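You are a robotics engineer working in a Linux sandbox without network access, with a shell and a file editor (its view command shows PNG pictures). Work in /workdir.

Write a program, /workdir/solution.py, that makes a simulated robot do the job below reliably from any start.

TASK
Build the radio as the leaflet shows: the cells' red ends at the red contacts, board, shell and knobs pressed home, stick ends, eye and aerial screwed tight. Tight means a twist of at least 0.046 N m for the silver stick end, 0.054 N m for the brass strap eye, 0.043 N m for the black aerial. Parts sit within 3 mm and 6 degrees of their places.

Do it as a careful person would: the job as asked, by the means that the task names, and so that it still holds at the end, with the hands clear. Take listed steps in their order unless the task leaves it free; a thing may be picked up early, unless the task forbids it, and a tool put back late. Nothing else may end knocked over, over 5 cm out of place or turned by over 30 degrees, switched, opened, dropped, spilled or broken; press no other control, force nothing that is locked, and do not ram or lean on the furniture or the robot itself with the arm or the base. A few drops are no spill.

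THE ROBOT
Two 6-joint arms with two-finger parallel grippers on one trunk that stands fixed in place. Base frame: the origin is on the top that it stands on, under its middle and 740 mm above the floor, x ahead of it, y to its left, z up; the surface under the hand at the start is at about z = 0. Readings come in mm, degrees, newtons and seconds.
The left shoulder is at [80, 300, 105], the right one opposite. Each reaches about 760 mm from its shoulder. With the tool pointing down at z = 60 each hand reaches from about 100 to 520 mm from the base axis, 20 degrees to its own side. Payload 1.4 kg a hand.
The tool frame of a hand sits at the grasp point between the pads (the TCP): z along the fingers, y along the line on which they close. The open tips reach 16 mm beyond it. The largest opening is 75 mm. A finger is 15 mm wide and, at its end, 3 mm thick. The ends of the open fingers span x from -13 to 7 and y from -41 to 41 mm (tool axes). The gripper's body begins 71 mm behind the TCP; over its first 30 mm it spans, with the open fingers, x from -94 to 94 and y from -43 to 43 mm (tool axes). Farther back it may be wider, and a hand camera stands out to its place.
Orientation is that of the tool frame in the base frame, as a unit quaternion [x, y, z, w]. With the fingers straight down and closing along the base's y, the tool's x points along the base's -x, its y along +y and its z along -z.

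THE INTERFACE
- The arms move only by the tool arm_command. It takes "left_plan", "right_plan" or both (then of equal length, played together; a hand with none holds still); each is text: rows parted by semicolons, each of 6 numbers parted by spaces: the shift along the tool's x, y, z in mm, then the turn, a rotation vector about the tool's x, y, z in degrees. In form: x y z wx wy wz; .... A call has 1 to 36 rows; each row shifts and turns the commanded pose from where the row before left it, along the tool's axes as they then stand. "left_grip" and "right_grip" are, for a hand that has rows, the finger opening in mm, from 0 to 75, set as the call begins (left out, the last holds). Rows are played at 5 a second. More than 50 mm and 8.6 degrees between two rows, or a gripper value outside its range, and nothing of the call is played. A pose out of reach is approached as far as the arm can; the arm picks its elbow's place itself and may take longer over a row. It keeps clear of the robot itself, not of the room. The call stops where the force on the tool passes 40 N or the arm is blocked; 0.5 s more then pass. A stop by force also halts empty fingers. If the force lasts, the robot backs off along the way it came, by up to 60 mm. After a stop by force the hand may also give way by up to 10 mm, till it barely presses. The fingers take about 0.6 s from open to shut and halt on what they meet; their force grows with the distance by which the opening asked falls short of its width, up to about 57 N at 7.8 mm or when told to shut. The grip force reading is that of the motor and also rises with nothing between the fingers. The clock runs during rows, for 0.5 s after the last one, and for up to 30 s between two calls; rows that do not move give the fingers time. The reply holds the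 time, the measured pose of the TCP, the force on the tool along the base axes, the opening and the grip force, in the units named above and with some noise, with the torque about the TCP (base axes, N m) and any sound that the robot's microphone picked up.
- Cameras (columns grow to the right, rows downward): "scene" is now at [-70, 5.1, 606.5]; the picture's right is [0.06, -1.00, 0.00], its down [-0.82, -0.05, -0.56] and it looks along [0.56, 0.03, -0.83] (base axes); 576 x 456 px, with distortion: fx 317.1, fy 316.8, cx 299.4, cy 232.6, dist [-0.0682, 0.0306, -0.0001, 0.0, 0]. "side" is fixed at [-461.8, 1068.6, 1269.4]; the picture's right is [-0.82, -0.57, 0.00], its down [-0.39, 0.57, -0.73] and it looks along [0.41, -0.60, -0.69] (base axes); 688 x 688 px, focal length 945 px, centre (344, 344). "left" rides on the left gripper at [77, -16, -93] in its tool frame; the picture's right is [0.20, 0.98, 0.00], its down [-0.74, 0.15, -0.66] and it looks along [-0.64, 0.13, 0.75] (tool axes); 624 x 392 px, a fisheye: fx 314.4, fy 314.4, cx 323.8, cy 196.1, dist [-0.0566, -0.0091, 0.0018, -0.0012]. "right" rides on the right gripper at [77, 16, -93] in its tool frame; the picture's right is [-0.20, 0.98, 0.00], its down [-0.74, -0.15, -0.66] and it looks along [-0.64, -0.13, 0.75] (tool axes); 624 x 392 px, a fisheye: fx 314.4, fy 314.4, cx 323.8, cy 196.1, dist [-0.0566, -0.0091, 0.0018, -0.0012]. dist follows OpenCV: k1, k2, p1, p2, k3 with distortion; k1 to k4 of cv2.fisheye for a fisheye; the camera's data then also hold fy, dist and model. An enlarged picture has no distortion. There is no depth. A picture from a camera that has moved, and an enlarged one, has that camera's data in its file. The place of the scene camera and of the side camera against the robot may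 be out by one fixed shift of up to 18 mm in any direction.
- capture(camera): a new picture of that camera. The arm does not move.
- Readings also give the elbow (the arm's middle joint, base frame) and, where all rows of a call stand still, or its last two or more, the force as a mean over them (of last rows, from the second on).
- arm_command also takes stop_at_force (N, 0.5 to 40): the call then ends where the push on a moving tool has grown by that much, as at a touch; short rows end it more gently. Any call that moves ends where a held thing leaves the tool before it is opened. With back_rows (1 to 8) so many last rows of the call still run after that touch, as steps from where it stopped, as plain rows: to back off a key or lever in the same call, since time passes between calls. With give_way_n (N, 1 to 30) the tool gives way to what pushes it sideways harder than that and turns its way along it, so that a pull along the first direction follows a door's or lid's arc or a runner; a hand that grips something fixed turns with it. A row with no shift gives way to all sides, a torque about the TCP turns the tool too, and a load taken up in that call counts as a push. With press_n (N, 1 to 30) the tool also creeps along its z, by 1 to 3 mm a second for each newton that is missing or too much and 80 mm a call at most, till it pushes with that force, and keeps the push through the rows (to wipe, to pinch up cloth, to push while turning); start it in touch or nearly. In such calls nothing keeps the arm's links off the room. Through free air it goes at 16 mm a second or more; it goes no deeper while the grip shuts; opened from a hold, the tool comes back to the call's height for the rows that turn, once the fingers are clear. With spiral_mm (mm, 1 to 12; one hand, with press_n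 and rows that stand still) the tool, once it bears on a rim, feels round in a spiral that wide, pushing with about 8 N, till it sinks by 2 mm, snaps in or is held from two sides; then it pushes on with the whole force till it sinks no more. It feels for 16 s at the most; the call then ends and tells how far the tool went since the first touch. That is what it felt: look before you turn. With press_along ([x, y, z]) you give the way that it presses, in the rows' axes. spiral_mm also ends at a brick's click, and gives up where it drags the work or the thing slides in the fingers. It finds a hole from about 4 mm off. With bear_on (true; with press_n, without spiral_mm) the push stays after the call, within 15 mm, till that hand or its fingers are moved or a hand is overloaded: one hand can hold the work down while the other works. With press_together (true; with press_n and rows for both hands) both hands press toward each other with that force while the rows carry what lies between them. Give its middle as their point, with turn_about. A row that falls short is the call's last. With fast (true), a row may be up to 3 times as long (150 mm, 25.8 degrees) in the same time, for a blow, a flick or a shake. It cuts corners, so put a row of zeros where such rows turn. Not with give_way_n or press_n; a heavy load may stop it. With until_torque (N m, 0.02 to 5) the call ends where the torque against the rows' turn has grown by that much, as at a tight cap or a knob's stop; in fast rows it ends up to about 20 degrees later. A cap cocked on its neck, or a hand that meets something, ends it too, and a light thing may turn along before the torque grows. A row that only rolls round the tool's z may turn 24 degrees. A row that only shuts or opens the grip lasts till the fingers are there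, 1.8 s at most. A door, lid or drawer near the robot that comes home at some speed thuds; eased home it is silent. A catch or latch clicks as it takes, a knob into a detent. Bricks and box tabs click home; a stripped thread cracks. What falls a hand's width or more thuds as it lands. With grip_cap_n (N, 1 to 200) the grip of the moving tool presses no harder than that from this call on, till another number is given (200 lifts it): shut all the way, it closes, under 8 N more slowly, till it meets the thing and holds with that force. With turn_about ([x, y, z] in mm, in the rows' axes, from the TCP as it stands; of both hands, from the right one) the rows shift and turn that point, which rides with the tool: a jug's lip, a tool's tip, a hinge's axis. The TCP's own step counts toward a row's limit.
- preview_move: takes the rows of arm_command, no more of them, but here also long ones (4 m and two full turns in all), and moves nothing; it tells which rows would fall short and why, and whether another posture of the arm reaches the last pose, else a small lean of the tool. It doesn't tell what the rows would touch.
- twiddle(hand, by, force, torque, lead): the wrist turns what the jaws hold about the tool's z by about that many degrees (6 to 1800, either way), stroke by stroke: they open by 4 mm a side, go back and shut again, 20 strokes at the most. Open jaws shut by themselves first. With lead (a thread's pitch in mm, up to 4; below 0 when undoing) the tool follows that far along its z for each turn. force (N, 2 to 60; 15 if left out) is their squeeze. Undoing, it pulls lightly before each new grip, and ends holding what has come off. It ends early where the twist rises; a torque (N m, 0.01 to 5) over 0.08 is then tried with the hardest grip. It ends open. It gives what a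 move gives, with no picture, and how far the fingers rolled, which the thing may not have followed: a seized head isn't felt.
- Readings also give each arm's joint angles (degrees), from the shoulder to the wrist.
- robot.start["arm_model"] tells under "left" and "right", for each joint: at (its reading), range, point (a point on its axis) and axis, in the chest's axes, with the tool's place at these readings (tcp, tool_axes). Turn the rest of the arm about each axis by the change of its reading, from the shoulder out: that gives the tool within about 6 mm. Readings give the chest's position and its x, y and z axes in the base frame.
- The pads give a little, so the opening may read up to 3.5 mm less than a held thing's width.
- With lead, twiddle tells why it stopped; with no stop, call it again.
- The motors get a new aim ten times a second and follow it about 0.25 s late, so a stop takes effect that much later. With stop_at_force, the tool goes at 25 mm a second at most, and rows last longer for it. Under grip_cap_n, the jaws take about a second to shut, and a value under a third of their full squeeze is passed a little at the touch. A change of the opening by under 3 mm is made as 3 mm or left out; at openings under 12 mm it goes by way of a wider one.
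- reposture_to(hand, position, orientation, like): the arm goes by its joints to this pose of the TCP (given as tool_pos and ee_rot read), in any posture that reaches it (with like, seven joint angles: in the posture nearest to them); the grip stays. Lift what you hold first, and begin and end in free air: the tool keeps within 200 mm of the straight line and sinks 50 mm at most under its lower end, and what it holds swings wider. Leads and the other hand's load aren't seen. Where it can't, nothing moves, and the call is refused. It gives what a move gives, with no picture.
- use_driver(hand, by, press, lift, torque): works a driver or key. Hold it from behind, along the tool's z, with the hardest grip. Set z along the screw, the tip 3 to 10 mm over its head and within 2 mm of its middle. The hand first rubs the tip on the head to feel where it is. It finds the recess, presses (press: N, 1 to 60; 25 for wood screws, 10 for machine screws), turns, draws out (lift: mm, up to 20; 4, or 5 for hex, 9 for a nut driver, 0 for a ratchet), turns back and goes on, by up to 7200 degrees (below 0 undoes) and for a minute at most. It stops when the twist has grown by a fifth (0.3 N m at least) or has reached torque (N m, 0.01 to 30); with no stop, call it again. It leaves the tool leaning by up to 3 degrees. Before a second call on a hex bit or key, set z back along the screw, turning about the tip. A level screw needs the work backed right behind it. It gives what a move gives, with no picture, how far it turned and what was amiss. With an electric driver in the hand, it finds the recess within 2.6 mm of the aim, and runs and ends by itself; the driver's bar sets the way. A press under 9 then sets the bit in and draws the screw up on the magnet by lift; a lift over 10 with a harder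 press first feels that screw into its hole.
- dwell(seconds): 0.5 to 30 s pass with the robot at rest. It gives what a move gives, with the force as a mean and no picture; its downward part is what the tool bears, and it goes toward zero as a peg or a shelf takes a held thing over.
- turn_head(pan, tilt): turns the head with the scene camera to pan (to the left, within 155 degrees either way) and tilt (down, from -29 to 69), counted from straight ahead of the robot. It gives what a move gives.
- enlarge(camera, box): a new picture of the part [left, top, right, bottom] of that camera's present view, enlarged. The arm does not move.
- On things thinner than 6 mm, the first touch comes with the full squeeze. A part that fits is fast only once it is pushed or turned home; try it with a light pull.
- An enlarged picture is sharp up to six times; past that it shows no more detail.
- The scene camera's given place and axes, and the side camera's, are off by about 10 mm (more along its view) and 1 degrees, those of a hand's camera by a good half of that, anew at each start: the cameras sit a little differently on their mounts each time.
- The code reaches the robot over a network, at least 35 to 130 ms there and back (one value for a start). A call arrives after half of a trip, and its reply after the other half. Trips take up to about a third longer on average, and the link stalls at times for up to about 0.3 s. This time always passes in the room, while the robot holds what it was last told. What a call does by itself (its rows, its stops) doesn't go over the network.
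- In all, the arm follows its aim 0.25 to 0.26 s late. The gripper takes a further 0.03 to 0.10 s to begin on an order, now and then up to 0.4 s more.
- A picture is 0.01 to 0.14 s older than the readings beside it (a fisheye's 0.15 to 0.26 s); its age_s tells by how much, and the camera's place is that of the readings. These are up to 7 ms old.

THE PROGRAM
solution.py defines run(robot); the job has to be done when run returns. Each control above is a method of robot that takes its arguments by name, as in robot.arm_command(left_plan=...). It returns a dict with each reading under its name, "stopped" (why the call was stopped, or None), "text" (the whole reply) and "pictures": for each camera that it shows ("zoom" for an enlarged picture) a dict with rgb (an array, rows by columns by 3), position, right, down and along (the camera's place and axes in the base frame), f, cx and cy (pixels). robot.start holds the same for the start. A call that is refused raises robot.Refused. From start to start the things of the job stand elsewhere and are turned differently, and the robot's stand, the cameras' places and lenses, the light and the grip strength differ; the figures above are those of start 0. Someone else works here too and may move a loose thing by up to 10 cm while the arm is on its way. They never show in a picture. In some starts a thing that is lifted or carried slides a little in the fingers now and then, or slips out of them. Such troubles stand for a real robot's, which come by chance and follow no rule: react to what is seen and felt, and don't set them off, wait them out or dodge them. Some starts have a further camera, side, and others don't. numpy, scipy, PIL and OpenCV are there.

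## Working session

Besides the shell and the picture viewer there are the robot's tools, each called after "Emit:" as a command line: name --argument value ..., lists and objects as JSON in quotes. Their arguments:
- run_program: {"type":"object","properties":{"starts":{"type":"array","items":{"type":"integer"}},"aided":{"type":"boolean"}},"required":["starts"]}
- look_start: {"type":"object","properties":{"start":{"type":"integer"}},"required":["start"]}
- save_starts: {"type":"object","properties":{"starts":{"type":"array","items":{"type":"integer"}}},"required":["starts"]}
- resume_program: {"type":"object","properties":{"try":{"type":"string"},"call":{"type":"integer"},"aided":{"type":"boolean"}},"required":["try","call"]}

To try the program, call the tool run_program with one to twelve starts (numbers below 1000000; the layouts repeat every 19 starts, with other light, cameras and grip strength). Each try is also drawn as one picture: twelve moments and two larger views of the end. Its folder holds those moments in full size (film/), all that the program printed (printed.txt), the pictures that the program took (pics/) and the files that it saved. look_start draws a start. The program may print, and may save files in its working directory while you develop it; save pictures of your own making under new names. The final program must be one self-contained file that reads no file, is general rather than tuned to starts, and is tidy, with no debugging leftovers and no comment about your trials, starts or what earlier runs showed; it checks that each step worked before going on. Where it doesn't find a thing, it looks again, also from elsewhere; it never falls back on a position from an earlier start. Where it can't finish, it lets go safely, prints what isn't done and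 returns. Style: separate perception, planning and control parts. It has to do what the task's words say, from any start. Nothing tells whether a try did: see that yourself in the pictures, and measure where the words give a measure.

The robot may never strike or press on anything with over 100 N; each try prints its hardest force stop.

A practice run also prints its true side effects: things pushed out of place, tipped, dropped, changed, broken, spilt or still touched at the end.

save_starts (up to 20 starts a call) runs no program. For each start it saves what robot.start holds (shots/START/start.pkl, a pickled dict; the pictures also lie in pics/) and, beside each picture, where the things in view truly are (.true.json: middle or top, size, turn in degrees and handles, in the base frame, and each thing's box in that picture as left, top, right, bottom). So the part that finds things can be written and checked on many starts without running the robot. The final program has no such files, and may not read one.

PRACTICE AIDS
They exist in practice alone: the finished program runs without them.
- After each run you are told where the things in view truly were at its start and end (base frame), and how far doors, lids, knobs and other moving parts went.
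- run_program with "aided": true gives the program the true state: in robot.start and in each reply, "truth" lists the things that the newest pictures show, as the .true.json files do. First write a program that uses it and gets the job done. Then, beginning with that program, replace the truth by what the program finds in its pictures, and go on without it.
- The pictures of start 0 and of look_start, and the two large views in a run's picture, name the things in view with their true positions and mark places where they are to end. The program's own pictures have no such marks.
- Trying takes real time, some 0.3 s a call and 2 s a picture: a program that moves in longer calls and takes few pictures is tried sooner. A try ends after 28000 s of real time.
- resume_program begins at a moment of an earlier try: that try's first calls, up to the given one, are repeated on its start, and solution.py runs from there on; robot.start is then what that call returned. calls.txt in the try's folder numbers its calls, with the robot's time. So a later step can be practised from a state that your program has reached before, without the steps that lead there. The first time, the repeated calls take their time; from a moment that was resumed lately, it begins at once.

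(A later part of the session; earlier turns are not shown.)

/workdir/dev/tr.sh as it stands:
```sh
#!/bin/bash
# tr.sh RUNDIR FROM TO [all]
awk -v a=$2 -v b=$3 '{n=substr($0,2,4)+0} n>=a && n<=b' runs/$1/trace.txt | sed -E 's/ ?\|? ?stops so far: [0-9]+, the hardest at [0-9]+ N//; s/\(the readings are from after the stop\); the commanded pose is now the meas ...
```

Emit:
run_program --starts '[19,21,23,27,28,32,55,39]' --aided true

```text
start 19: the program ran to its end; ended at 878 s after 387 calls; force stops 0; side effects: t aerial is still touched; picture: runs/019_start19/film.png
truly, at the start (base frame, mm): yellow cell middle [173.0, -56.0, 17.0], turned 21.0 degrees; yellow cell middle [249.0, -104.0, 17.0], turned 87.0 degrees; black display middle [157.0, -147.0, 22.0], turned -92.0 degrees; purple radio module middle [260.0, -326.0, 30.0], turned -84.0 degrees; red gimbal middle [453.0, 170.0, 32.0], turned 61.0 degrees; orange switch middle [159.0, -356.0, 8.0], turned -31.0 degrees; blue gimbal middle [418.0, -317.0, 32.0], turned 173.0 degrees; orange switch middle [221.0, -184.0, 32.0], turned -15.0 degrees; green main board middle [271.0, -179.0, 15.0], turned 95.0 degrees; white front shell middle [306.0, 365.0, 21.0], turned 139.0 degrees; silver stick end middle [353.0, -224.0, 14.0], turned -101.0 degrees; black knob middle [159.0, 158.0, 16.0], turned 176.0 degrees; silver stick end middle [370.0, -308.0, 14.0], turned -109.0 degrees; black knob middle [255.0, 225.0, 16.0], turned -90.0 degrees; brass strap eye middle [310.0, 225.0, 21.0], turned -90.0 degrees; black aerial middle [405.0, -60.0, 48.0], turned -90.0 degrees
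truly, at the end (base frame, mm): yellow cell middle [172.0, -56.0, 17.0], turned 21.0 degrees; yellow cell middle [249.0, -104.0, 17.0], turned 87.0 degrees; black display middle [157.0, -147.0, 22.0], turned -92.0 degrees; purple radio module middle [320.0, 90.0, 34.0], turned 90.0 degrees; red gimbal middle [270.0, 144.0, 36.0], turned -179.0 degrees; orange switch middle [159.0, -356.0, 8.0], turned -31.0 degrees; blue gimbal middle [418.0, -317.0, 32.0], turned 173.0 degrees; orange switch middle [221.0, -184.0, 32.0], turned -15.0 degrees; green main board middle [271.0, -179.0, 15.0], turned 95.0 degrees; white front shell middle [306.0, 365.0, 21.0], turned 139.0 degrees; silver stick end middle [270.0, 144.0, 60.0], turned 55.0 degrees; black knob middle [321.0, 133.0, 54.0], turned -79.0 degrees; silver stick end middle [370.0, -308.0, 14.0], turned -109.0 degrees; black knob middle [320.0, 45.0, 54.0], turned 164.0 degrees; brass strap eye middle [310.0, 225.0, 21.0], turned -90.0 degrees; black aerial middle [310.0, 103.0, 116.0], turned -114.0 degrees
67 strap eye the hand does not come to rest over the strap eye
85 strap eye the hand does not come to rest over the strap eye
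386 aerial the aerial has shifted too far in the fingers
ion occurred:

Traceback (most recent call last):
  File "solution.py", line 2317, in run
    try: (G.get('dev_run') or _run)(Spy(robot))
         ~~~~~~~~~~~~~~~~~~~~~~~~~~^^^^^^^^^^^^
  File "<string>", line 66, in dev_run
  File "solution.py", line 2303, in w
    try: return f(s, *a, **k)
                ~^^^^^^^^^^^^
  File "solution.py", line 2064, in set_down
    put = plan_put(part.kind, hand.T @ load.T, hand.arm, load.grasp, self.bench.seat_pose(part.kind, seat),
  File "solution.py", line 1547, in plan_put
    raise Setback(f'the {kind.name} cannot be set down as it is held')
<run_path>.Setback: the aerial cannot be set down as it is held

real 1526 cpu 71

start 21: the program ran to its end; ended at 956 s after 452 calls; force stops 0; side effects: none; picture: runs/019_start21/film.png
truly, at the start (base frame, mm): yellow cell middle [200.0, -10.0, 17.0], turned -90.0 degrees; yellow cell middle [250.0, -10.0, 17.0], turned -90.0 degrees; black display middle [297.0, -273.0, 22.0], turned -179.0 degrees; purple radio module middle [186.0, -227.0, 30.0], turned -24.0 degrees; red gimbal middle [408.0, 238.0, 32.0], turned -140.0 degrees; orange switch middle [167.0, -32.0, 32.0], turned -150.0 degrees; blue gimbal middle [391.0, -183.0, 32.0], turned -140.0 degrees; orange switch middle [354.0, -101.0, 32.0], turned 112.0 degrees; green main board middle [252.0, -123.0, 15.0], turned -32.0 degrees; white front shell middle [232.0, 501.0, 21.0], turned -50.0 degrees; silver stick end middle [334.0, -194.0, 14.0], turned -68.0 degrees; black knob middle [216.0, 257.0, 16.0], turned -136.0 degrees; silver stick end middle [385.0, -253.0, 14.0], turned -172.0 degrees; black knob middle [248.0,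 316.0, 16.0], turned 71.0 degrees; brass strap eye middle [377.0, 316.0, 16.0], turned -93.0 degrees; black aerial middle [405.0, -10.0, 48.0], turned -90.0 degrees
truly, at the end (base frame, mm): yellow cell middle [200.0, -10.0, 17.0], turned -90.0 degrees; yellow cell middle [250.0, -10.0, 17.0], turned -90.0 degrees; black display middle [297.0, -273.0, 22.0], turned -179.0 degrees; purple radio module middle [319.0, 139.0, 34.0], turned 89.0 degrees; red gimbal middle [270.0, 194.0, 36.0], turned -91.0 degrees; orange switch middle [167.0, -32.0, 32.0], turned -151.0 degrees; blue gimbal middle [391.0, -183.0, 32.0], turned -140.0 degrees; orange switch middle [354.0, -101.0, 32.0], turned 112.0 degrees; green main board middle [252.0, -123.0, 15.0], turned -32.0 degrees; white front shell middle [232.0, 501.0, 21.0], turned -50.0 degrees; silver stick end middle [333.0, -195.0, 14.0], turned -119.0 degrees; black knob middle [319.0, 95.0, 54.0], turned 105.0 degrees; silver stick end middle [384.0, -252.0, 14.0], turned 126.0 degrees; black knob middle [248.0, 316.0, 16.0], turned 71.0 degrees; brass strap eye middle [254.0, 140.0, 58.0], turned 108.0 degrees; black aerial middle [319.0, 139.0, 87.0], turned 166.0 degrees
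215 knob the knob does not go into its guides
278 knob the knob does not go into its guides
340 stick end no hand can get the stick end to its seat
342 stick end no hand can get the stick end to its seat
450 aerial the turn was stopped: stopped in row 4 (left hand): the held thing left the tool; the commanded pose is now the measured one
real 1722 cpu 72

start 23: the program ran to its end; ended at 1292 s after 529 calls; force stops 0; side effects: none; picture: runs/019_start23/film.png
truly, at the start (base frame, mm): yellow cell middle [154.0, -24.0, 9.0], turned -108.0 degrees; yellow cell middle [300.0, -110.0, 17.0], turned -90.0 degrees; black display middle [484.0, -222.0, 22.0], turned -62.0 degrees; purple radio module middle [307.0, -375.0, 30.0], turned -103.0 degrees; red gimbal middle [483.0, 0.0, 32.0], turned 103.0 degrees; orange switch middle [444.0, -377.0, 32.0], turned -159.0 degrees; blue gimbal middle [223.0, -358.0, 32.0], turned 156.0 degrees; orange switch middle [474.0, -311.0, 32.0], turned -30.0 degrees; green main board middle [310.0, -210.0, 15.0], turned -90.0 degrees; white front shell middle [322.0, 383.0, 21.0], turned 45.0 degrees; silver stick end middle [397.0, -245.0, 14.0], turned -160.0 degrees; black knob middle [250.0, 175.0, 16.0], turned -90.0 degrees; silver stick end middle [413.0, -323.0, 14.0], turned -104.0 degrees; black knob middle [302.0, 193.0, 16.0], turned 83.0 degrees; brass strap eye middle [436.0, 219.0, 16.0], turned -29.0 degrees; black aerial middle [455.0, -110.0, 48.0], turned -90.0 degrees
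truly, at the end (base frame, mm): yellow cell middle [154.0, -24.0, 9.0], turned -108.0 degrees; yellow cell middle [300.0, -110.0, 17.0], turned -90.0 degrees; black display middle [484.0, -222.0, 22.0], turned -62.0 degrees; purple radio module middle [370.0, 40.0, 34.0], turned 92.0 degrees; red gimbal middle [319.0, 93.0, 36.0], turned -179.0 degrees; orange switch middle [444.0, -377.0, 32.0], turned -159.0 degrees; blue gimbal middle [223.0, -358.0, 32.0], turned 156.0 degrees; orange switch middle [474.0, -311.0, 32.0], turned -30.0 degrees; green main board middle [310.0, -210.0, 15.0], turned -90.0 degrees; white front shell middle [322.0, 383.0, 21.0], turned 45.0 degrees; silver stick end middle [322.0, 164.0, 14.0], turned -180.0 degrees; black knob middle [369.0, 84.0, 54.0], turned -176.0 degrees; silver stick end middle [413.0, -324.0, 14.0], turned -94.0 degrees; black knob middle [370.0, -4.0, 54.0], turned 163.0 degrees; brass strap eye middle [304.0, 40.0, 58.0], turned -179.0 degrees; black aerial middle [370.0, 40.0, 87.0], turned -158.0 degrees
172 knob the knob does not go into its guides
426 stick end the stick end does not get tight
real 1884 cpu 92

start 27: the program ran to its end; ended at 1446 s after 639 calls; force stops 0; side effects: none; picture: runs/019_start27/film.png
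truly, at the start (base frame, mm): yellow cell middle [217.0, -20.0, 17.0], turned -110.0 degrees; yellow cell middle [300.0, -10.0, 17.0], turned -90.0 degrees; black display middle [458.0, -93.0, 22.0], turned -101.0 degrees; purple radio module middle [336.0, -276.0, 30.0], turned 179.0 degrees; red gimbal middle [504.0, 156.0, 32.0], turned 24.0 degrees; orange switch middle [469.0, -214.0, 32.0], turned -4.0 degrees; blue gimbal middle [250.0, -197.0, 32.0], turned 112.0 degrees; orange switch middle [212.0, -115.0, 32.0], turned -155.0 degrees; green main board middle [283.0, -99.0, 15.0], turned 50.0 degrees; white front shell middle [325.0, 504.0, 21.0], turned -76.0 degrees; silver stick end middle [381.0, -194.0, 14.0], turned 161.0 degrees; black knob middle [268.0, 328.0, 16.0], turned 162.0 degrees; silver stick end middle [388.0, -259.0, 14.0], turned -91.0 degrees; black knob middle [305.0, 275.0, 16.0], turned -90.0 degrees; brass strap eye middle [394.0, 303.0, 16.0], turned 115.0 degrees; black aerial middle [455.0, -10.0, 48.0], turned -90.0 degrees
truly, at the end (base frame, mm): yellow cell middle [217.0, -20.0, 17.0], turned -110.0 degrees; yellow cell middle [300.0, -10.0, 17.0], turned -90.0 degrees; black display middle [458.0, -93.0, 22.0], turned -101.0 degrees; purple radio module middle [370.0, 139.0, 34.0], turned 88.0 degrees; red gimbal middle [320.0, 194.0, 36.0], turned -2.0 degrees; orange switch middle [469.0, -214.0, 32.0], turned -5.0 degrees; blue gimbal middle [250.0, -197.0, 32.0], turned 112.0 degrees; orange switch middle [212.0, -115.0, 32.0], turned -155.0 degrees; green main board middle [283.0, -99.0, 15.0], turned 50.0 degrees; white front shell middle [325.0, 504.0, 21.0], turned -76.0 degrees; silver stick end middle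 [320.0, 194.0, 60.0], turned 50.0 degrees; black knob middle [384.0, 69.0, 28.0], turned -143.0 degrees; silver stick end middle [388.0, -259.0, 14.0], turned -91.0 degrees; black knob middle [305.0, 275.0, 16.0], turned -90.0 degrees; brass strap eye middle [304.0, 140.0, 58.0], turned 130.0 degrees; black aerial middle [370.0, 139.0, 87.0], turned -95.0 degrees
51 strap eye the strap eye is not where it was
239 knob the knob does not go into its guides
292 knob the knob does not go into its guides
real 2343 cpu 91

start 28: the program ran to its end; ended at 282 s after 124 calls; force stops 0; side effects: t eye is still touched; picture: runs/019_start28/film.png
truly, at the start (base frame, mm): yellow cell middle [250.0, 40.0, 17.0], turned -90.0 degrees; yellow cell middle [300.0, 40.0, 17.0], turned -90.0 degrees; black display middle [421.0, -41.0, 22.0], turned -71.0 degrees; purple radio module middle [267.0, -224.0, 30.0], turned -42.0 degrees; red gimbal middle [495.0, 146.0, 32.0], turned 14.0 degrees; orange switch middle [350.0, -196.0, 32.0], turned 77.0 degrees; blue gimbal middle [490.0, -100.0, 32.0], turned 50.0 degrees; orange switch middle [424.0, -121.0, 32.0], turned -17.0 degrees; green main board middle [310.0, -35.0, 15.0], turned 68.0 degrees; white front shell middle [310.0, 553.0, 21.0], turned 66.0 degrees; silver stick end middle [345.0, -134.0, 14.0], turned 144.0 degrees; black knob middle [233.0, 353.0, 16.0], turned 4.0 degrees; silver stick end middle [329.0, -245.0, 6.0], turned -91.0 degrees; black knob middle [305.0, 366.0, 16.0], turned 176.0 degrees; brass strap eye middle [355.0, 347.0, 16.0], turned 38.0 degrees; black aerial middle [455.0, 40.0, 48.0], turned -90.0 degrees
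truly, at the end (base frame, mm): yellow cell middle [250.0, 40.0, 17.0], turned -90.0 degrees; yellow cell middle [300.0, 40.0, 17.0], turned -90.0 degrees; black display middle [421.0, -41.0, 22.0], turned -71.0 degrees; purple radio module middle [267.0, -224.0, 30.0], turned -43.0 degrees; red gimbal middle [495.0, 146.0, 32.0], turned 14.0 degrees; orange switch middle [350.0, -196.0, 32.0], turned 77.0 degrees; blue gimbal middle [490.0, -100.0, 32.0], turned 50.0 degrees; orange switch middle [424.0, -121.0, 32.0], turned -17.0 degrees; green main board middle [310.0, -35.0, 15.0], turned 68.0 degrees; white front shell middle [310.0, 553.0, 21.0], turned 66.0 degrees; silver stick end middle [345.0, -133.0, 14.0], turned 115.0 degrees; black knob middle [233.0, 353.0, 16.0], turned 3.0 degrees; silver stick end middle [329.0, -245.0, 6.0], turned -91.0 degrees; black knob middle [305.0, 366.0, 16.0], turned 176.0 degrees; brass strap eye middle [294.0, 196.0, 96.0], turned -105.0 degrees; black aerial middle [455.0, 40.0, 48.0], turned -90.0 degrees
123 strap eye the strap eye has shifted too far in the fingers
 occurred:

Traceback (most recent call last):
  File "solution.py", line 2317, in run
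    try: (G.get('dev_run') or _run)(Spy(robot))
         ~~~~~~~~~~~~~~~~~~~~~~~~~~^^^^^^^^^^^^
  File "<string>", line 66, in dev_run
  File "solution.py", line 2303, in w
    try: return f(s, *a, **k)
                ~^^^^^^^^^^^^
  File "solution.py", line 2064, in set_down
    put = plan_put(part.kind, hand.T @ load.T, hand.arm, load.grasp, self.bench.seat_pose(part.kind, seat),
  File "solution.py", line 1547, in plan_put
    raise Setback(f'the {kind.name} cannot be set down as it is held')
<run_path>.Setback: the strap eye cannot be set down as it is held

real 472 cpu 35

start 32: the program ran to its end; ended at 240 s after 104 calls; force stops 0; side effects: t eye is still touched; picture: runs/019_start32/film.png
truly, at the start (base frame, mm): yellow cell middle [206.0, -16.0, 17.0], turned 24.0 degrees; yellow cell middle [323.0, -87.0, 17.0], turned -170.0 degrees; black display middle [225.0, -115.0, 22.0], turned 172.0 degrees; purple radio module middle [215.0, -217.0, 30.0], turned 52.0 degrees; red gimbal middle [483.0, 160.0, 32.0], turned -161.0 degrees; orange switch middle [296.0, -276.0, 32.0], turned -104.0 degrees; blue gimbal middle [452.0, -193.0, 32.0], turned -36.0 degrees; orange switch middle [422.0, -327.0, 8.0], turned -104.0 degrees; green main board middle [283.0, -130.0, 15.0], turned -93.0 degrees; white front shell middle [314.0, 473.0, 21.0], turned 61.0 degrees; silver stick end middle [352.0, -169.0, 14.0], turned 147.0 degrees; black knob middle [244.0, 332.0, 16.0], turned -173.0 degrees; silver stick end middle [348.0, -254.0, 14.0], turned -126.0 degrees; black knob middle [305.0, 275.0, 16.0], turned -90.0 degrees; brass strap eye middle [362.0, 321.0, 16.0], turned 108.0 degrees; black aerial middle [455.0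, -10.0, 48.0], turned -90.0 degrees
truly, at the end (base frame, mm): yellow cell middle [206.0, -16.0, 17.0], turned 24.0 degrees; yellow cell middle [323.0, -87.0, 17.0], turned -170.0 degrees; black display middle [225.0, -115.0, 22.0], turned 172.0 degrees; purple radio module middle [215.0, -217.0, 30.0], turned 52.0 degrees; red gimbal middle [483.0, 160.0, 32.0], turned -161.0 degrees; orange switch middle [296.0, -276.0, 32.0], turned -104.0 degrees; blue gimbal middle [452.0, -193.0, 32.0], turned -36.0 degrees; orange switch middle [422.0, -327.0, 8.0], turned -104.0 degrees; green main board middle [283.0, -130.0, 15.0], turned -93.0 degrees; white front shell middle [314.0, 473.0, 21.0], turned 61.0 degrees; silver stick end middle [352.0, -169.0, 14.0], turned 147.0 degrees; black knob middle [244.0, 332.0, 16.0], turned -173.0 degrees; silver stick end middle [348.0, -254.0, 14.0], turned -126.0 degrees; black knob middle [305.0, 275.0, 16.0], turned -90.0 degrees; brass strap eye middle [305.0, 126.0, 96.0], turned 65.0 degrees; black aerial middle [455.0, -10.0, 48.0], turned -90.0 degrees
52 strap eye the strap eye is not where it was
103 strap eye the strap eye has shifted too far in the fingers
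 occurred:

Traceback (most recent call last):
  File "solution.py", line 2317, in run
    try: (G.get('dev_run') or _run)(Spy(robot))
         ~~~~~~~~~~~~~~~~~~~~~~~~~~^^^^^^^^^^^^
  File "<string>", line 66, in dev_run
  File "solution.py", line 2303, in w
    try: return f(s, *a, **k)
                ~^^^^^^^^^^^^
  File "solution.py", line 2064, in set_down
    put = plan_put(part.kind, hand.T @ load.T, hand.arm, load.grasp, self.bench.seat_pose(part.kind, seat),
  File "solution.py", line 1547, in plan_put
    raise Setback(f'the {kind.name} cannot be set down as it is held')
<run_path>.Setback: the strap eye cannot be set down as it is held

real 368 cpu 36

start 55: the program ran to its end; ended at 1088 s after 506 calls; force stops 0; side effects: none; picture: runs/019_start55/film.png
truly, at the start (base frame, mm): yellow cell middle [226.0, 0.0, 17.0], turned -166.0 degrees; yellow cell middle [300.0, -10.0, 17.0], turned -90.0 degrees; black display middle [215.0, -261.0, 22.0], turned 100.0 degrees; purple radio module middle [444.0, -138.0, 30.0], turned 91.0 degrees; red gimbal middle [475.0, 114.0, 32.0], turned 86.0 degrees; orange switch middle [391.0, -252.0, 32.0], turned -4.0 degrees; blue gimbal middle [463.0, -202.0, 32.0], turned -28.0 degrees; orange switch middle [213.0, -145.0, 32.0], turned -99.0 degrees; green main board middle [310.0, -110.0, 15.0], turned -90.0 degrees; white front shell middle [298.0, 432.0, 21.0], turned -125.0 degrees; silver stick end middle [352.0, -140.0, 14.0], turned -164.0 degrees; black knob middle [245.0, 265.0, 16.0], turned 19.0 degrees; silver stick end middle [406.0, -294.0, 10.0], turned -102.0 degrees; black knob middle [288.0, 270.0, 16.0], turned 58.0 degrees; brass strap eye middle [360.0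, 275.0, 21.0], turned -90.0 degrees; black aerial middle [455.0, -10.0, 48.0], turned -90.0 degrees
truly, at the end (base frame, mm): yellow cell middle [226.0, 0.0, 17.0], turned -167.0 degrees; yellow cell middle [300.0, -10.0, 17.0], turned -90.0 degrees; black display middle [215.0, -261.0, 22.0], turned 100.0 degrees; purple radio module middle [370.0, 139.0, 34.0], turned 88.0 degrees; red gimbal middle [320.0, 194.0, 36.0], turned -2.0 degrees; orange switch middle [391.0, -252.0, 32.0], turned -4.0 degrees; blue gimbal middle [463.0, -202.0, 32.0], turned -28.0 degrees; orange switch middle [213.0, -145.0, 32.0], turned -99.0 degrees; green main board middle [310.0, -110.0, 15.0], turned -90.0 degrees; white front shell middle [298.0, 432.0, 21.0], turned -125.0 degrees; silver stick end middle [320.0, 194.0, 60.0], turned 65.0 degrees; black knob middle [352.0, 178.0, 20.0], turned 179.0 degrees; silver stick end middle [406.0, -294.0, 10.0], turned -102.0 degrees; black knob middle [369.0, 95.0, 54.0], turned -17.0 degrees; brass strap eye middle [304.0, 140.0, 58.0], turned -138.0 degrees; black aerial middle [370.0, 139.0, 87.0], turned -85.0 degrees
real 1766 cpu 61

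start 39: the program ran to its end; ended at 1039 s after 488 calls; force stops 0; side effects: none; picture: runs/019_start39/film.png
truly, at the start (base frame, mm): yellow cell middle [155.0, 31.0, 9.0], turned -68.0 degrees; yellow cell middle [300.0, -10.0, 17.0], turned -90.0 degrees; black display middle [207.0, -37.0, 22.0], turned 18.0 degrees; purple radio module middle [231.0, -278.0, 30.0], turned -60.0 degrees; red gimbal middle [466.0, 267.0, 32.0], turned -162.0 degrees; orange switch middle [347.0, -175.0, 32.0], turned -117.0 degrees; blue gimbal middle [378.0, -274.0, 32.0], turned 140.0 degrees; orange switch middle [359.0, -113.0, 32.0], turned 34.0 degrees; green main board middle [310.0, -110.0, 15.0], turned -90.0 degrees; white front shell middle [255.0, 448.0, 21.0], turned 45.0 degrees; silver stick end middle [405.0, -140.0, 14.0], turned -119.0 degrees; black knob middle [212.0, 252.0, 16.0], turned 89.0 degrees; silver stick end middle [336.0, -212.0, 14.0], turned 119.0 degrees; black knob middle [280.0, 282.0, 16.0], turned 175.0 degrees; brass strap eye middle [379.0, 261.0, 16.0], turned 180.0 degrees; black aerial middle [455.0, -10.0, 48.0], turned -90.0 degrees
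truly, at the end (base frame, mm): yellow cell middle [155.0, 31.0, 9.0], turned -68.0 degrees; yellow cell middle [300.0, -10.0, 17.0], turned -90.0 degrees; black display middle [207.0, -37.0, 22.0], turned 18.0 degrees; purple radio module middle [370.0, 140.0, 34.0], turned -91.0 degrees; red gimbal middle [320.0, 194.0, 36.0], turned 178.0 degrees; orange switch middle [347.0, -175.0, 32.0], turned -117.0 degrees; blue gimbal middle [378.0, -274.0, 32.0], turned 140.0 degrees; orange switch middle [359.0, -113.0, 32.0], turned 34.0 degrees; green main board middle [310.0, -110.0, 15.0], turned -90.0 degrees; white front shell middle [255.0, 448.0, 21.0], turned 45.0 degrees; silver stick end middle [320.0, 194.0, 60.0], turned -25.0 degrees; black knob middle [369.0, 95.0, 54.0], turned 69.0 degrees; silver stick end middle [336.0, -211.0, 14.0], turned 90.0 degrees; black knob middle [280.0, 282.0, 16.0], turned 175.0 degrees; brass strap eye middle [304.0, 140.0, 58.0], turned 119.0 degrees; black aerial middle [440.0, 186.0, 14.0], turned -73.0 degrees
173 knob the hand does not come to rest over the knob
191 knob the hand does not come to rest over the knob
231 knob the left arm stopped short: out of reach
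487 aerial the aerial has slipped out
try: return f(s, *a, **k)
                ~^^^^^^^^^^^^
  File "<string>", line 21, in _survey
  File "solution.py", line 2303, in w
    try: return f(s, *a, **k)
                ~^^^^^^^^^^^^
  File "solution.py", line 1906, in park
    hand.follow(stretches[:-1] + [np.vstack([stretches[-1], between(ready, folded)])])
    ~~~~~~~~~~~^^^^^^^^^^^^^^^^^^^^^^^^^^^^^^^^^^^^^^^^^^^^^^^^^^^^^^^^^^^^^^^^^^^^^^^
  File "solution.py", line 1787, in follow
    raise Setback(f'the {self.arm.side} arm stopped short: {reply["stopped"] or "out of reach"}')
<run_path>.Setback: the left arm stopped short: stopped in row 4 (left hand): the held thing left the tool; the commanded pose is now the measured one

real 1744 cpu 79
```

```bash
cd /workdir; for s in 21 27 55 39; do echo == $s; grep -h "TEST" runs/019_start$s/trace.txt | cut -c14-90 | awk '{printf "%s; ", $0} END {print ""}' | sed 's/  */ /g; s/TEST //g; s/strap //g; s/stick //g'; done; ls runs/019_start21
```

```text
== 21
 eye 8 0.05 9.2 True ; eye 8 0.08 38.9 False ; eye 14 0.05 4.2 True ; eye 14 0.08 7.5 True ; eye 14 0.12 38.6 False ; eye 20 0.05 4.4 True ; eye 20 0.08 5.2 True ; eye 20 0.12 38.8 False ; eye 30 0.05 1.7 True ; eye 30 0.08 6.1 True ; eye 30 0.12 3.8 True ; eye 30 0.18 38.4 False ; eye 45 0.05 1.5 True ; eye 45 0.08 4.6 True ; eye 45 0.12 6.1 True ; eye 45 0.18 34.1 True ; eye 45 0.27 38.4 False ; eye 200 0.05 0.9 True ; eye 200 0.08 4.6 True ; eye 200 0.12 5.7 True ; eye 200 0.18 8.5 True ; eye 200 0.27 27.1 True ; eye 200 0.4 38.0 False ; aerial 8 0.05 4.7 True ; aerial 8 0.08 39.1 False ; aerial 14 0.05 3.0 True ; aerial 14 0.08 38.2 True ; aerial 14 0.12 39.6 False ; aerial 20 0.05 3.1 True ; aerial 20 0.08 6.7 True ; aerial 20 0.12 31.5 True ; aerial 20 0.18 39.1 False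 ; aerial 30 0.05 2.5 True ; aerial 30 0.08 4.9 True ; aerial 30 0.12 9.1 True ; aerial 30 0.18 25.7 True ; aerial 30 0.27 39.2 False ; aerial 45 0.05 0.7 True ; aerial 45 0.08 4.7 True ; aerial 45 0.12 5.5 True ; 
== 27
 eye 8 0.05 11.9 True ; eye 8 0.08 38.9 False ; eye 14 0.05 24.0 True ; eye 14 0.08 6.3 True ; eye 14 0.12 9.7 True ; eye 14 0.18 38.8 False ; eye 20 0.05 2.3 True ; eye 20 0.08 23.8 True ; eye 20 0.12 13.7 True ; eye 20 0.18 38.5 False ; eye 30 0.05 1.4 True ; eye 30 0.08 6.2 True ; eye 30 0.12 17.4 True ; eye 30 0.18 9.1 True ; eye 30 0.27 38.4 False ; eye 45 0.05 1.6 True ; eye 45 0.08 7.9 True ; eye 45 0.12 9.8 True ; eye 45 0.18 7.7 True ; eye 45 0.27 11.1 True ; eye 45 0.4 38.0 False ; eye 200 0.05 0.6 True ; eye 200 0.08 7.1 True ; eye 200 0.12 8.2 True ; eye 200 0.18 6.5 True ; eye 200 0.27 9.3 True ; eye 200 0.4 37.9 False ; end 8 0.05 5.4 True ; end 8 0.08 38.4 False ; end 14 0.05 28.8 True ; end 14 0.08 5.3 True ; end 14 0.12 38.3 False ; end 20 0.05 2.3 True ; end 20 0.08 19.2 True ; end 20 0.12 38.8 False ; end 30 0.05 4.1 True ; end 30 0.08 19.9 True ; end 30 0.12 10.9 True ; end 30 0.18 38.5 False ; end 45 0.05 2.0 True ; end 45 0.08 9.0 True ; end 45 0.12 13.5 True ; end 45 0.18 18.7 True ; end 45 0.27 38.8 False ; end 200 0.05 3.5 True ; end 200 0.08 6.3 True ; end 200 0.12 7.6 True ; end 200 0.18 8.3 True ; end 200 0.27 38.0 False ; aerial 8 0.05 8.5 True ; aerial 8 0.08 38.6 False ; aerial 14 0.05 3.0 True ; aerial 14 0.08 29.0 True ; aerial 14 0.12 8.3 True ; aerial 14 0.18 38.4 False ; aerial 20 0.05 2.7 True ; aerial 20 0.08 27.8 True ; aerial 20 0.12 6.2 True ; aerial 20 0.18 38.4 False ; aerial 30 0.05 3.6 True ; aerial 30 0.08 8.6 True ; aerial 30 0.12 20.2 True ; aerial 30 0.18 6.6 True ; aerial 30 0.27 38.1 False ; aerial 45 0.05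 2.3 True ; aerial 45 0.08 4.7 True ; aerial 45 0.12 6.6 True ; aerial 45 0.18 16.2 True ; aerial 45 0.27 8.9 True ; aerial 45 0.4 37.9 False ; aerial 200 0.05 1.1 True ; aerial 200 0.08 5.4 True ; aerial 200 0.12 5.9 True ; aerial 200 0.18 6.6 True ; aerial 200 0.27 11.7 True ; aerial 200 0.4 8.6 True ; aerial 200 0.6 37.8 False ; 
== 55
 eye 8 0.05 39.3 False ; eye 14 0.05 14.5 True ; eye 14 0.08 38.7 False ; eye 20 0.05 11.2 True ; eye 20 0.08 10.4 True ; eye 20 0.12 38.6 False ; eye 30 0.05 1.9 True ; eye 30 0.08 13.7 True ; eye 30 0.12 9.7 True ; eye 30 0.18 38.6 False ; eye 45 0.05 1.3 True ; eye 45 0.08 7.8 True ; eye 45 0.12 7.5 True ; eye 45 0.18 9.0 True ; eye 45 0.27 38.1 False ; eye 200 0.05 1.2 True ; eye 200 0.08 5.9 True ; eye 200 0.12 6.0 True ; eye 200 0.18 7.8 True ; eye 200 0.27 9.6 True ; eye 200 0.4 37.7 False ; end 8 0.05 5.5 True ; end 8 0.08 38.6 False ; end 14 0.05 6.0 True ; end 14 0.08 8.6 True ; end 14 0.12 38.6 False ; end 20 0.05 3.3 True ; end 20 0.08 22.5 True ; end 20 0.12 39.1 False ; end 30 0.05 5.8 True ; end 30 0.08 9.8 True ; end 30 0.12 12.4 True ; end 30 0.18 38.7 False ; end 45 0.05 3.3 True ; end 45 0.08 7.5 True ; end 45 0.12 8.1 True ; end 45 0.18 38.3 False ; end 200 0.05 2.2 True ; end 200 0.08 6.0 True ; end 200 0.12 7.9 True ; end 200 0.18 10.8 True ; end 200 0.27 38.5 False ; aerial 8 0.05 39.3 False ; aerial 14 0.05 20.1 True ; aerial 14 0.08 4.5 True ; aerial 14 0.12 39.2 False ; aerial 20 0.05 19.6 True ; aerial 20 0.08 3.9 True ; aerial 20 0.12 8.8 True ; aerial 20 0.18 38.4 False ; aerial 30 0.05 3.4 True ; aerial 30 0.08 14.9 True ; aerial 30 0.12 4.0 True ; aerial 30 0.18 7.5 True ; aerial 30 0.27 37.8 False ; aerial 45 0.05 3.8 True ; aerial 45 0.08 10.1 True ; aerial 45 0.12 6.6 True ; aerial 45 0.18 7.8 True ; aerial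 45 0.27 38.5 False ; aerial 200 0.05 3.1 True ; aerial 200 0.08 7.9 True ; aerial 200 0.12 8.1 True ; aerial 200 0.18 6.3 True ; aerial 200 0.27 6.1 True ; aerial 200 0.4 37.4 False ; 
== 39
 eye 8 0.05 38.9 False ; eye 14 0.05 3.5 True ; eye 14 0.08 4.9 True ; eye 14 0.12 38.6 False ; eye 20 0.05 2.4 True ; eye 20 0.08 3.7 True ; eye 20 0.12 6.5 True ; eye 20 0.18 38.1 False ; eye 30 0.05 2.2 True ; eye 30 0.08 4.1 True ; eye 30 0.12 4.9 True ; eye 30 0.18 38.1 False ; eye 45 0.05 1.2 True ; eye 45 0.08 5.8 True ; eye 45 0.12 5.7 True ; eye 45 0.18 26.8 True ; eye 45 0.27 38.5 False ; eye 200 0.05 1.0 True ; eye 200 0.08 5.6 True ; eye 200 0.12 5.9 True ; eye 200 0.18 20.1 True ; eye 200 0.27 8.3 True ; eye 200 0.4 37.9 False ; end 8 0.05 7.2 True ; end 8 0.08 39.1 False ; end 14 0.05 5.6 True ; end 14 0.08 39.1 False ; end 20 0.05 5.2 True ; end 20 0.08 26.5 True ; end 20 0.12 38.9 False ; end 30 0.05 5.9 True ; end 30 0.08 10.1 True ; end 30 0.12 38.7 False ; end 45 0.05 3.3 True ; end 45 0.08 7.3 True ; end 45 0.12 17.7 True ; end 45 0.18 38.9 False ; end 200 0.05 3.1 True ; end 200 0.08 5.9 True ; end 200 0.12 15.2 True ; end 200 0.18 9.8 True ; end 200 0.27 38.0 False ; 
cal.pkl
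calls.txt
film
film.png
keep
look
pics
printed.txt
solution.py
start.pkl
state
trace.txt
```

```bash
cd /workdir; W=250 dev/tr.sh 019_start21 50 135
```

```text
[ 50 127.2] true radio [265. 140. 8.] est [260.02 136.72 8. ]
[ 50 127.2] line_up strap eye 0
[ 50 127.2] leg left slant 45 last False cost 35.9 take [373. 307. 27.] put [353. 400. 29.] q [ 14. 21. 108. 64. 134. 102.]
[ 52 134.2] saw strap eye 0.62 [372.2 311.8 16.4] up [0. 1. 0.] vs truth [-1.4 0.1 0.4]
[ 52 134.2] leg left slant 45 last False cost 33.2 take [368. 312. 27.] put [352. 401. 27.] q [ -4. -11. 148. 1. 87. -8.]
[ 54 141.6] saw strap eye 0.56 [372.7 312. 16.2] up [-0. 1. 0.] vs truth [-0.8 0.2 0.2]
[ 54 141.6] leg left slant 45 last False cost 30.7 take [369. 312. 27.] put [352. 401. 27.] q [ -4. -11. 148. 1. 86. -9.]
[ 54 141.6] take strap eye
[ 58 150.4] . l arm_com 1 {'grip_cap_n': 45.0, 'left_grip': 0.0} [369.69 313.71 27.08] F [2.5, -0.8, 0.2] w 15.0 39.3 
[ 59 150.4] held strap eye 0.25 moved [ 0.36 -0.06 -0.23] [ 0.16 0.05 -0.24] vs truth [-0.1 -0.4 0.4]
[ 60 152.0] set_down 0
[ 62 156.8] held strap eye 0.24 moved [ 0.15 -0.01 0.02] [ 0.08 0.04 -0.11] vs truth [-0.4 -1.2 0.8]
[ 66 163.3] line_up strap eye 0
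[ 66 163.3] leg left slant 0 last True cost 5.6 take [350. 412. 27.] put [249. 137. 64.] q [-22. 23. 100. 58. 91. 5.]
[ 68 167.7] saw strap eye 0.65 [351.3 408.3 20.4] up [-0. 0. 1.] vs truth [ 0.9 0.4 -0.6]
[ 68 167.7] leg left slant 0 last True cost 4.6 take [351. 408. 27.] put [249. 137. 64.] q [-19. 24. 100. 59. 91. -12.]
[ 70 170.4] saw strap eye 0.64 [351.3 407.2 20.4] up [-0. 0. 1.] vs truth [ 0.9 -0.8 -0.6]
[ 70 170.4] leg left slant 0 last True cost 2.1 take [351. 407. 27.] put [249. 137. 64.] q [-19. 24. 100. 59. 91. -7.]
[ 70 170.4] take strap eye
[ 74 177.5] . l arm_com 1 {'grip_cap_n': 45.0, 'left_grip': 0.0} [350.93 407.07 26.57] F [-0.1, -0.2, 2.6] w 14.7 38.7 
[ 75 177.5] held strap eye 0.5 moved [ 0. 0.18 -0.08] [ 0.34 0.09 -0.02] vs truth [ 1.3 0.3 -1.1]
[ 76 179.1] insert 0
[ 77 182.9] aim 0
[ 78 182.9] held strap eye 0.55 moved [ 0.02 -0.23 0.08] [ 0.34 -0.02 -0.05] vs truth [ 0.1 -0.6 -0.5]
[ 78 182.9] radio seen off by [-0.06 -0.15 0.65] [-0.05 0.06 0.02]
[ 81 187.0] held strap eye 0.51 moved [ 0.01 0.06 -0.02] [ 0.35 -0.04 -0.09] vs truth [ 0.9 -0.7 -1.9]
[ 81 187.0] radio seen off by [0.4 0.64 0.16] [-0.04 0.05 0.18]
[ 83 189.3] held strap eye 0.53 moved [-0.02 0.03 0.1 ] [ 0.22 0.03 -0.06] vs truth [ 0.3 -0.6 -1.5]
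[ 83 189.3] radio seen off by [-0.21 0.33 0.48] [-0.08 0.06 0.14]
[ 85 191.6] held strap eye 0.54 moved [-0.02 0.02 -0. ] [ 0.14 -0.02 -0.09] vs truth [ 1.2 -0.5 -0.9]
[ 85 191.6] radio seen off by [0.53 0.6 0.42] [-0.03 0.06 0.19]
[ 87 193.9] held strap eye 0.54 moved [-0.02 0.01 0.04] [ 0.11 0.02 -0.09] vs truth [ 1.1 0. -1.8]
[ 87 193.9] radio seen off by [ 0.32 0.78 -0.03] [-0.03 0.11 0.19]
[ 87 193.9] enter
[ 88 196.0] . l arm_com 6 {'stop_at_force': 6} [249.31 138.22 65.56] F [0.5, -2.3, 5.5] w 14.7 38.3 
[ 89 196.0] held strap eye 0.52 moved [-0.02 0. -0.02] [ 0.1 0.13 -0.07] vs truth [ 0.8 -0.2 -1.3]
[ 89 196.0] radio seen off by [0.03 0.68 0.11] [-0.01 0.08 0.13]
[ 89 196.0] fasten 0
[ 89 196.0] start_thread
[ 90 199.4] . l arm_com 12 {'until_torque': 0.08, 'press_n': 4} [250.6 137.33 65.57] F [1.4, -1.8, 3.4] M [-0.16, 0.04, 0.05] roll -110.9 w 14.7 38.6 
[ 90 199.4] twist ((95.97608590819857), False)
[ 91 201.2] . l arm_com 6 {'press_n': 1.5} [250.8 137.52 65.57] F [0.3, 0.5, 3.6] w 14.7 38.7 
[ 92 202.5] tighten strap eye
[ 94 211.4] . l arm_com 1 {'grip_cap_n': 20.0, 'left_grip': 0.0} [250.45 138.67 64.67] F [1.1, -0.5, 2.2] w 15.0 16.0 
[ 95 220.0] . l arm_com 30 {'until_torque': 0.08} [249.46 137.03 64.25] F [-1.2, -0.4, 0.2] M [-0.03, -0.04, 0.03] roll -108.3 w 15.0 16.7 
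[ 95 220.0] twist ((239.5046204105725), False)
[ 98 229.3] . l arm_com 1 {'grip_cap_n': 20.0, 'left_grip': 0.0} [249.91 137.16 65.67] F [1.4, -0.7, 0.2] w 15.4 16.2 
[ 99 236.7] . l arm_com 30 {'until_torque': 0.08} [249.95 137.53 65.27] F [0.9, -0.9, 3.0] M [-0.01, 0.03, 0.04] roll -108.6 w 15.2 16.5 
[ 99 236.7] twist ((239.3692924648331), False)
[ 102 246.1] . l arm_com 1 {'grip_cap_n': 20.0, 'left_grip': 0.0} [250.34 138.16 65.15] F [2.2, -1.0, 2.6] w 15.2 16.3 
[ 103 252.7] . l arm_com 30 {'until_torque': 0.08} [249.66 137.32 64.85] F [2.7, -2.4, -0.1] M [-0.06, 0.02, 0.04] roll -108.2 w 15.2 16.2 
[ 103 252.7] twist ((239.61469909814423), False)
[ 106 262.1] . l arm_com 1 {'grip_cap_n': 20.0, 'left_grip': 0.0} [250.02 137.97 65.98] F [1.0, 1.5, 0.3] w 15.0 16.5 
[ 107 270.2] . l arm_com 30 {'until_torque': 0.08} [249.76 137.42 65.36] F [-0.4, -3.2, 2.5] M [0.06, 0.06, 0.03] roll -108.4 w 15.0 16.7 
[ 107 270.2] twist ((239.50426070788933), False)
[ 110 279.5] . l arm_com 1 {'grip_cap_n': 20.0, 'left_grip': 0.0} [250.22 137.76 65.57] F [-1.3, 1.7, 0.7] w 15.4 16.4 
[ 111 283.5] . l arm_com 30 {'until_torque': 0.08} [250.72 137.56 65.69] F [2.0, -1.0, 0.7] M [-0.01, -0.02, -0.09] roll 61.3 w 15.2 17.3 stopped in row 8 (left hand): the torque grew by the amount asked; the commanded pose is now the measured one 
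[ 111 283.5] twist ((51.249127677652865), True)
[ 114 288.4] . l arm_com 1 {'grip_cap_n': 20.0, 'left_grip': 0.0} [249.71 136.59 64.87] F [3.0, -0.5, 1.3] w 15.0 16.2 
[ 115 289.4] . l arm_com 30 {'until_torque': 0.08} [250.1 137.13 64.95] F [1.3, -0.6, 0.8] M [-0.01, -0.07, -0.09] roll 105.6 w 15.2 17.6 stopped in row 3 (left hand): the torque grew by the amount asked; the commanded pose is now the measured one 
[ 115 289.4] twist ((7.239371182280252), True)
[ 118 293.0] . l arm_com 1 {'grip_cap_n': 8, 'left_grip': 0.0} [249.81 137.38 64.89] F [-0.9, 2.4, -0.1] w 15.0 10.6 
[ 119 294.1] . l arm_com 5 {'until_torque': 0.05} [250.37 137.95 64.72] F [1.4, -1.1, 0.5] M [0.04, -0.02, -0.02] roll 103.3 w 15.4 5.0 stopped in row 3 (left hand): the torque grew by the amount asked; the commanded pose is now the measured one 
[ 119 294.1] twist ((9.220576365796347), True)
[ 119 294.1] TEST strap eye 8 0.05 9.2 True 
[ 120 296.1] . l arm_com 5 {'until_torque': 0.08} [250.45 137.46 64.55] F [-1.8, 1.5, -0.9] M [0.01, 0.02, 0.06] roll 64.8 w 15.4 5.1 
[ 120 296.1] twist ((38.936956707468184), False)
[ 120 296.1] TEST strap eye 8 0.08 38.9 False 
[ 123 300.6] . l arm_com 1 {'grip_cap_n': 14, 'left_grip': 0.0} [250.13 137.95 64.87] F [0.7, -0.3, 0.0] w 15.0 13.8 
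[ 124 301.5] . l arm_com 5 {'until_torque': 0.05} [250.14 138.94 64.8 ] F [1.9, -0.2, 1.3] M [-0.01, -0.08, -0.1] roll 108.0 w 15.0 14.0 stopped in row 3 (left hand): the torque grew by the amount asked; the commanded pose is now the measured one 
[ 124 301.5] twist ((4.221643993988238), True)
[ 124 301.5] TEST strap eye 14 0.05 4.2 True 
[ 125 302.6] . l arm_com 5 {'until_torque': 0.08} [250.46 139.1 64.74] F [0.8, -0.5, 1.0] M [0.02, -0.03, -0.07] roll 100.1 w 15.2 15.7 stopped in row 3 (left hand): the torque grew by the amount asked; the commanded pose is now the measured one 
[ 125 302.6] twist ((7.456253295261547), True)
[ 125 302.6] TEST strap eye 14 0.08 7.5 True 
[ 126 304.6] . l arm_com 5 {'until_torque': 0.12} [251.45 137.97 64.59] F [-1.6, 1.7, -0.1] M [0.02, 0.02, 0.14] roll 62.2 w 15.2 14.3 
[ 126 304.6] twist ((38.59373002176319), False)
[ 126 304.6] TEST strap eye 14 0.12 38.6 False 
[ 129 309.2] . l arm_com 1 {'grip_cap_n': 20, 'left_grip': 0.0} [249.83 138.14 65.64] F [0.1, -0.1, -0.1] w 15.0 17.0 
[ 130 310.2] . l arm_com 5 {'until_torque': 0.05} [250.22 138.03 65.6 ] F [1.2, -1.9, 0.7] M [0.06, 0.0, -0.1] roll 107.8 w 15.0 17.1 stopped in row 3 (left hand): the torque grew by the amount asked; the commanded pose is now the measured one 
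[ 130 310.2] twist ((4.387872283186738), True)
[ 130 310.2] TEST strap eye 20 0.05 4.4 True 
[ 131 311.2] . l arm_com 5 {'until_torque': 0.08} [250.49 138.18 65.52] F [1.8, -1.0, 0.9] M [0.01, -0.06, -0.04] roll 102.2 w 15.2 18.1 stopped in row 3 (left hand): the torque grew by the amount asked; the commanded pose is now the measured one 
[ 131 311.2] twist ((5.156737926828413), True)
[ 131 311.2] TEST strap eye 20 0.08 5.2 True 
[ 132 313.2] . l arm_com 5 {'until_torque': 0.12} [250.74 137.32 65.25] F [-0.6, 1.6, 0.7] M [0.01, 0.03, 0.11] roll 63.9 w 15.0 17.6 
[ 132 313.2] twist ((38.78572544477126), False)
[ 132 313.2] TEST strap eye 20 0.12 38.8 False 
[ 135 317.5] . l arm_com 1 {'grip_cap_n': 30, 'left_grip': 0.0} [250.24 137.74 65.03] F [0.2, 0.1, -0.1] w 14.7 28.4 
```

```bash
cd /workdir; W=210 dev/tr.sh 019_start21 158 216 | cut -c1-210
```

```text
[ 159 350.7] radio seen off by [-0.61 0.01 0.61] [ 0.03 0.04 -1.03]
[ 159 350.7] check strap eye (([0.01, 0.02, 0.7 , 0.33, 0.14, 0.59]), (0.6025071613143383)) seat vs truth [-0. -0. -0.8]
[ 159 350.7] line_up knob 0
[ 159 350.7] leg left slant 0 last True cost 2.0 take [212. 254. 28.] put [315. 180. 66.] q [ 1. -18. 143. 58. 91. 72.]
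[ 161 354.4] saw knob 0.66 [212.5 254.1 16. ] up [ 0. -0. 1.] vs truth [ 0.5 -0.1 0. ]
[ 161 354.4] leg left slant 0 last True cost -1.5 take [213. 254. 28.] put [315. 180. 66.] q [ 2. -18. 143. 58. 91. 73.]
[ 161 354.4] take knob
[ 165 361.0] . l arm_com 1 {'grip_cap_n': 45.0, 'left_grip': 0.0} [212.42 254.51 26.71] F [-2.4, -0.5, -0.6] w 15.6 44.9 
[ 166 361.0] held knob 0.79 moved [-0.75 0.5 -0.06] [ 0.16 -0.17 -0. ] vs truth [ 0.3 1.8 -1.4]
[ 167 362.6] insert 0
[ 168 367.3] aim 0
[ 169 367.3] held knob 0.85 moved [-0.03 -0.12 0.15] [ 0.12 -0.05 0. ] vs truth [ 1.4 -1.2 -1.9]
[ 169 367.3] radio seen off by [ 0.56 -1.25 0.51] [-0.12 0.13 -1.1 ]
[ 172 371.3] held knob 0.8 moved [-0. 0.01 -0.04] [ 0.07 0.06 -0. ] vs truth [ 2.2 -0.3 -1.5]
[ 172 371.3] radio seen off by [ 1.43 -0.06 0.59] [ 0.01 0.06 -0.81]
[ 174 373.6] held knob 0.8 moved [-0.01 0.04 -0. ] [-0.03 0.03 -0. ] vs truth [ 1.6 -0.3 -2.2]
[ 174 373.6] radio seen off by [ 1.21 -0.68 0.73] [-0.02 0.08 -0.88]
[ 176 375.9] held knob 0.79 moved [-0.01 -0.01 0.05] [0.02 0. 0. ] vs truth [ 1.6 -0.3 -1.8]
[ 176 375.9] radio seen off by [ 1.17 -0.14 0.23] [-0.05 -0.01 -0.81]
[ 178 378.1] held knob 0.8 moved [-0.02 -0.03 -0.01] [0.04 0.01 0. ] vs truth [ 1.9 -0.1 -2.2]
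[ 178 378.1] radio seen off by [ 1.26 -0.09 0.44] [-0.05 -0.04 -0.81]
[ 180 380.4] held knob 0.79 moved [-0. 0.05 -0.01] [-0.04 0.06 -0. ] vs truth [ 2.3 -0.1 -2.4]
[ 180 380.4] radio seen off by [ 1. -0.24 0.42] [-0.03 -0. -0.81]
[ 180 380.4] enter
[ 181 382.1] . l arm_com 6 {'stop_at_force': 6} [315.66 180.01 73.2 ] F [0.4, 0.1, 1.3] w 15.6 44.7 stopped in row 4 (left hand): the force on the tool changed by as much as was asked; the commanded pose now li
[ 182 399.2] . l arm_com 2 {'press_n': 9, 'spiral_mm': 6} [313.55 180.71 72.86] F [1.6, -0.4, 9.7] w 15.6 44.9 the left tool went since the first touch: [-1.1, 0.6, 0.0]
[ 183 401.0] . l arm_com 6 {'press_n': 1.5} [311.87 180.12 73.07] F [-0.5, 0.7, 2.8] w 15.6 45.0 
[ 184 401.0] held knob 0.8 moved [-0. -0.02 0.07] [-0. -0.04 0. ] vs truth [ 0.9 -1. -2.1]
[ 184 401.0] radio seen off by [ 0.01 -0.53 0.26] [-0.23 -0.06 -0.76]
[ 185 402.5] aim 0
[ 186 402.5] held knob 0.79 moved [-0.01 -0.02 -0.03] [ 0.02 0.08 -0. ] vs truth [ 1. -0.8 -1.5]
[ 186 402.5] radio seen off by [ 0.58 -0.76 0.51] [-0.06 -0.04 -0.78]
[ 189 406.1] held knob 0.79 moved [-0. 0.01 0.04] [ 0. -0.02 0. ] vs truth [ 2.2 -0.7 -1.4]
[ 189 406.1] radio seen off by [ 1.1 -0.42 0.57] [-0.06 -0.02 -0.73]
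[ 191 408.3] held knob 0.8 moved [-0.01 0.02 0.01] [-0.02 0. -0. ] vs truth [ 2.1 -0.3 -2.1]
[ 191 408.3] radio seen off by [ 1.04 -0.25 0.27] [-0.04 0. -0.74]
[ 193 410.6] held knob 0.79 moved [-0.01 0.01 0.01] [-0.01 0.02 -0. ] vs truth [ 1.8 0.1 -2.8]
[ 193 410.6] radio seen off by [ 1.02 -0.31 0.07] [-0.03 -0.01 -0.72]
[ 193 410.6] enter
[ 194 412.4] . l arm_com 7 {'stop_at_force': 6} [314.97 180.61 73.32] F [-1.6, 0.1, -0.4] w 15.6 44.6 stopped in row 5 (left hand): the force on the tool changed by as much as was asked; the commanded pose now 
[ 195 429.5] . l arm_com 2 {'press_n': 9, 'spiral_mm': 6} [312.55 181.55 72.65] F [2.3, -2.7, 10.5] w 15.6 44.7 the left tool went since the first touch: [-1.1, 0.5, -0.1]
[ 196 431.3] . l arm_com 6 {'press_n': 1.5} [307.01 182.78 73.19] F [0.8, -0.6, 5.0] w 15.6 44.9 
[ 197 431.3] held knob 0.79 moved [ 0.01 0.06 -0.01] [-0.06 -0.04 0. ] vs truth [ 1.8 -0.3 -2.3]
[ 197 431.3] radio seen off by [ 0.46 -0.44 0.21] [-0.13 -0. -0.7 ]
[ 198 432.7] aim 0
[ 199 432.7] held knob 0.81 moved [ 0. -0.01 0.01] [-0.07 -0.1 0. ] vs truth [ 1.1 -0.3 -1.8]
[ 199 432.7] radio seen off by [ 0.58 -0.35 0.69] [-0.08 -0.05 -0.69]
[ 202 436.5] held knob 0.79 moved [-0.03 -0.09 -0.01] [-0. 0.1 -0. ] vs truth [ 2.4 -0.7 -2.1]
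[ 202 436.5] radio seen off by [ 0.99 -0.38 0.26] [-0.06 0.03 -0.68]
[ 204 438.8] held knob 0.8 moved [-0. 0.02 0.02] [0. 0.01 0. ] vs truth [ 1.8 0.1 -2.3]
[ 204 438.8] radio seen off by [ 0.83 -0.08 0.25] [ 0.02 0.04 -0.69]
[ 206 441.0] held knob 0.78 moved [-0. 0.03 0. ] [-0.02 0.06 -0. ] vs truth [ 1.9 -0. -1.9]
[ 206 441.0] radio seen off by [ 0.9 -0.16 0.4 ] [-0.03 0.03 -0.68]
[ 208 443.3] held knob 0.78 moved [-0.01 0.04 -0. ] [-0.03 0.02 -0. ] vs truth [ 1.4 -0.3 -2. ]
[ 208 443.3] radio seen off by [ 0.82 -0.3 0.27] [-0.05 -0.06 -0.68]
[ 210 445.6] held knob 0.79 moved [-0.01 -0.06 0.04] [ 0.05 -0.02 0. ] vs truth [ 2. -0.6 -1.9]
[ 210 445.6] radio seen off by [ 0.79 -0.42 0.23] [-0.04 0.01 -0.68]
[ 210 445.6] enter
[ 211 447.3] . l arm_com 7 {'stop_at_force': 6} [315.55 180.02 73.29] F [-0.7, -0.1, -0.3] w 15.6 44.9 stopped in row 4 (left hand): the force on the tool changed by as much as was asked; the commanded pose now
[ 212 464.4] . l arm_com 2 {'press_n': 9, 'spiral_mm': 6} [313.49 179.73 72.6 ] F [-0.5, -1.4, 9.1] w 15.6 44.6 the left tool went since the first touch: [-1.3, -0.5, -0.1]
[ 213 466.2] . l arm_com 6 {'press_n': 1.5} [313.41 179.92 73.11] F [-0.9, -0.1, 2.4] w 15.6 44.6 
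[ 214 466.2] held knob 0.79 moved [-0. 0.05 -0.04] [-0.06 0.05 -0. ] vs truth [ 1.3 -0.5 -2.2]
[ 214 466.2] radio seen off by [-0.05 0.17 0.21] [-0.25 0.05 -0.61]
[ 215 467.7] SETBACK insert the knob does not go into its guides
[ 216 469.0] set_down 0
```

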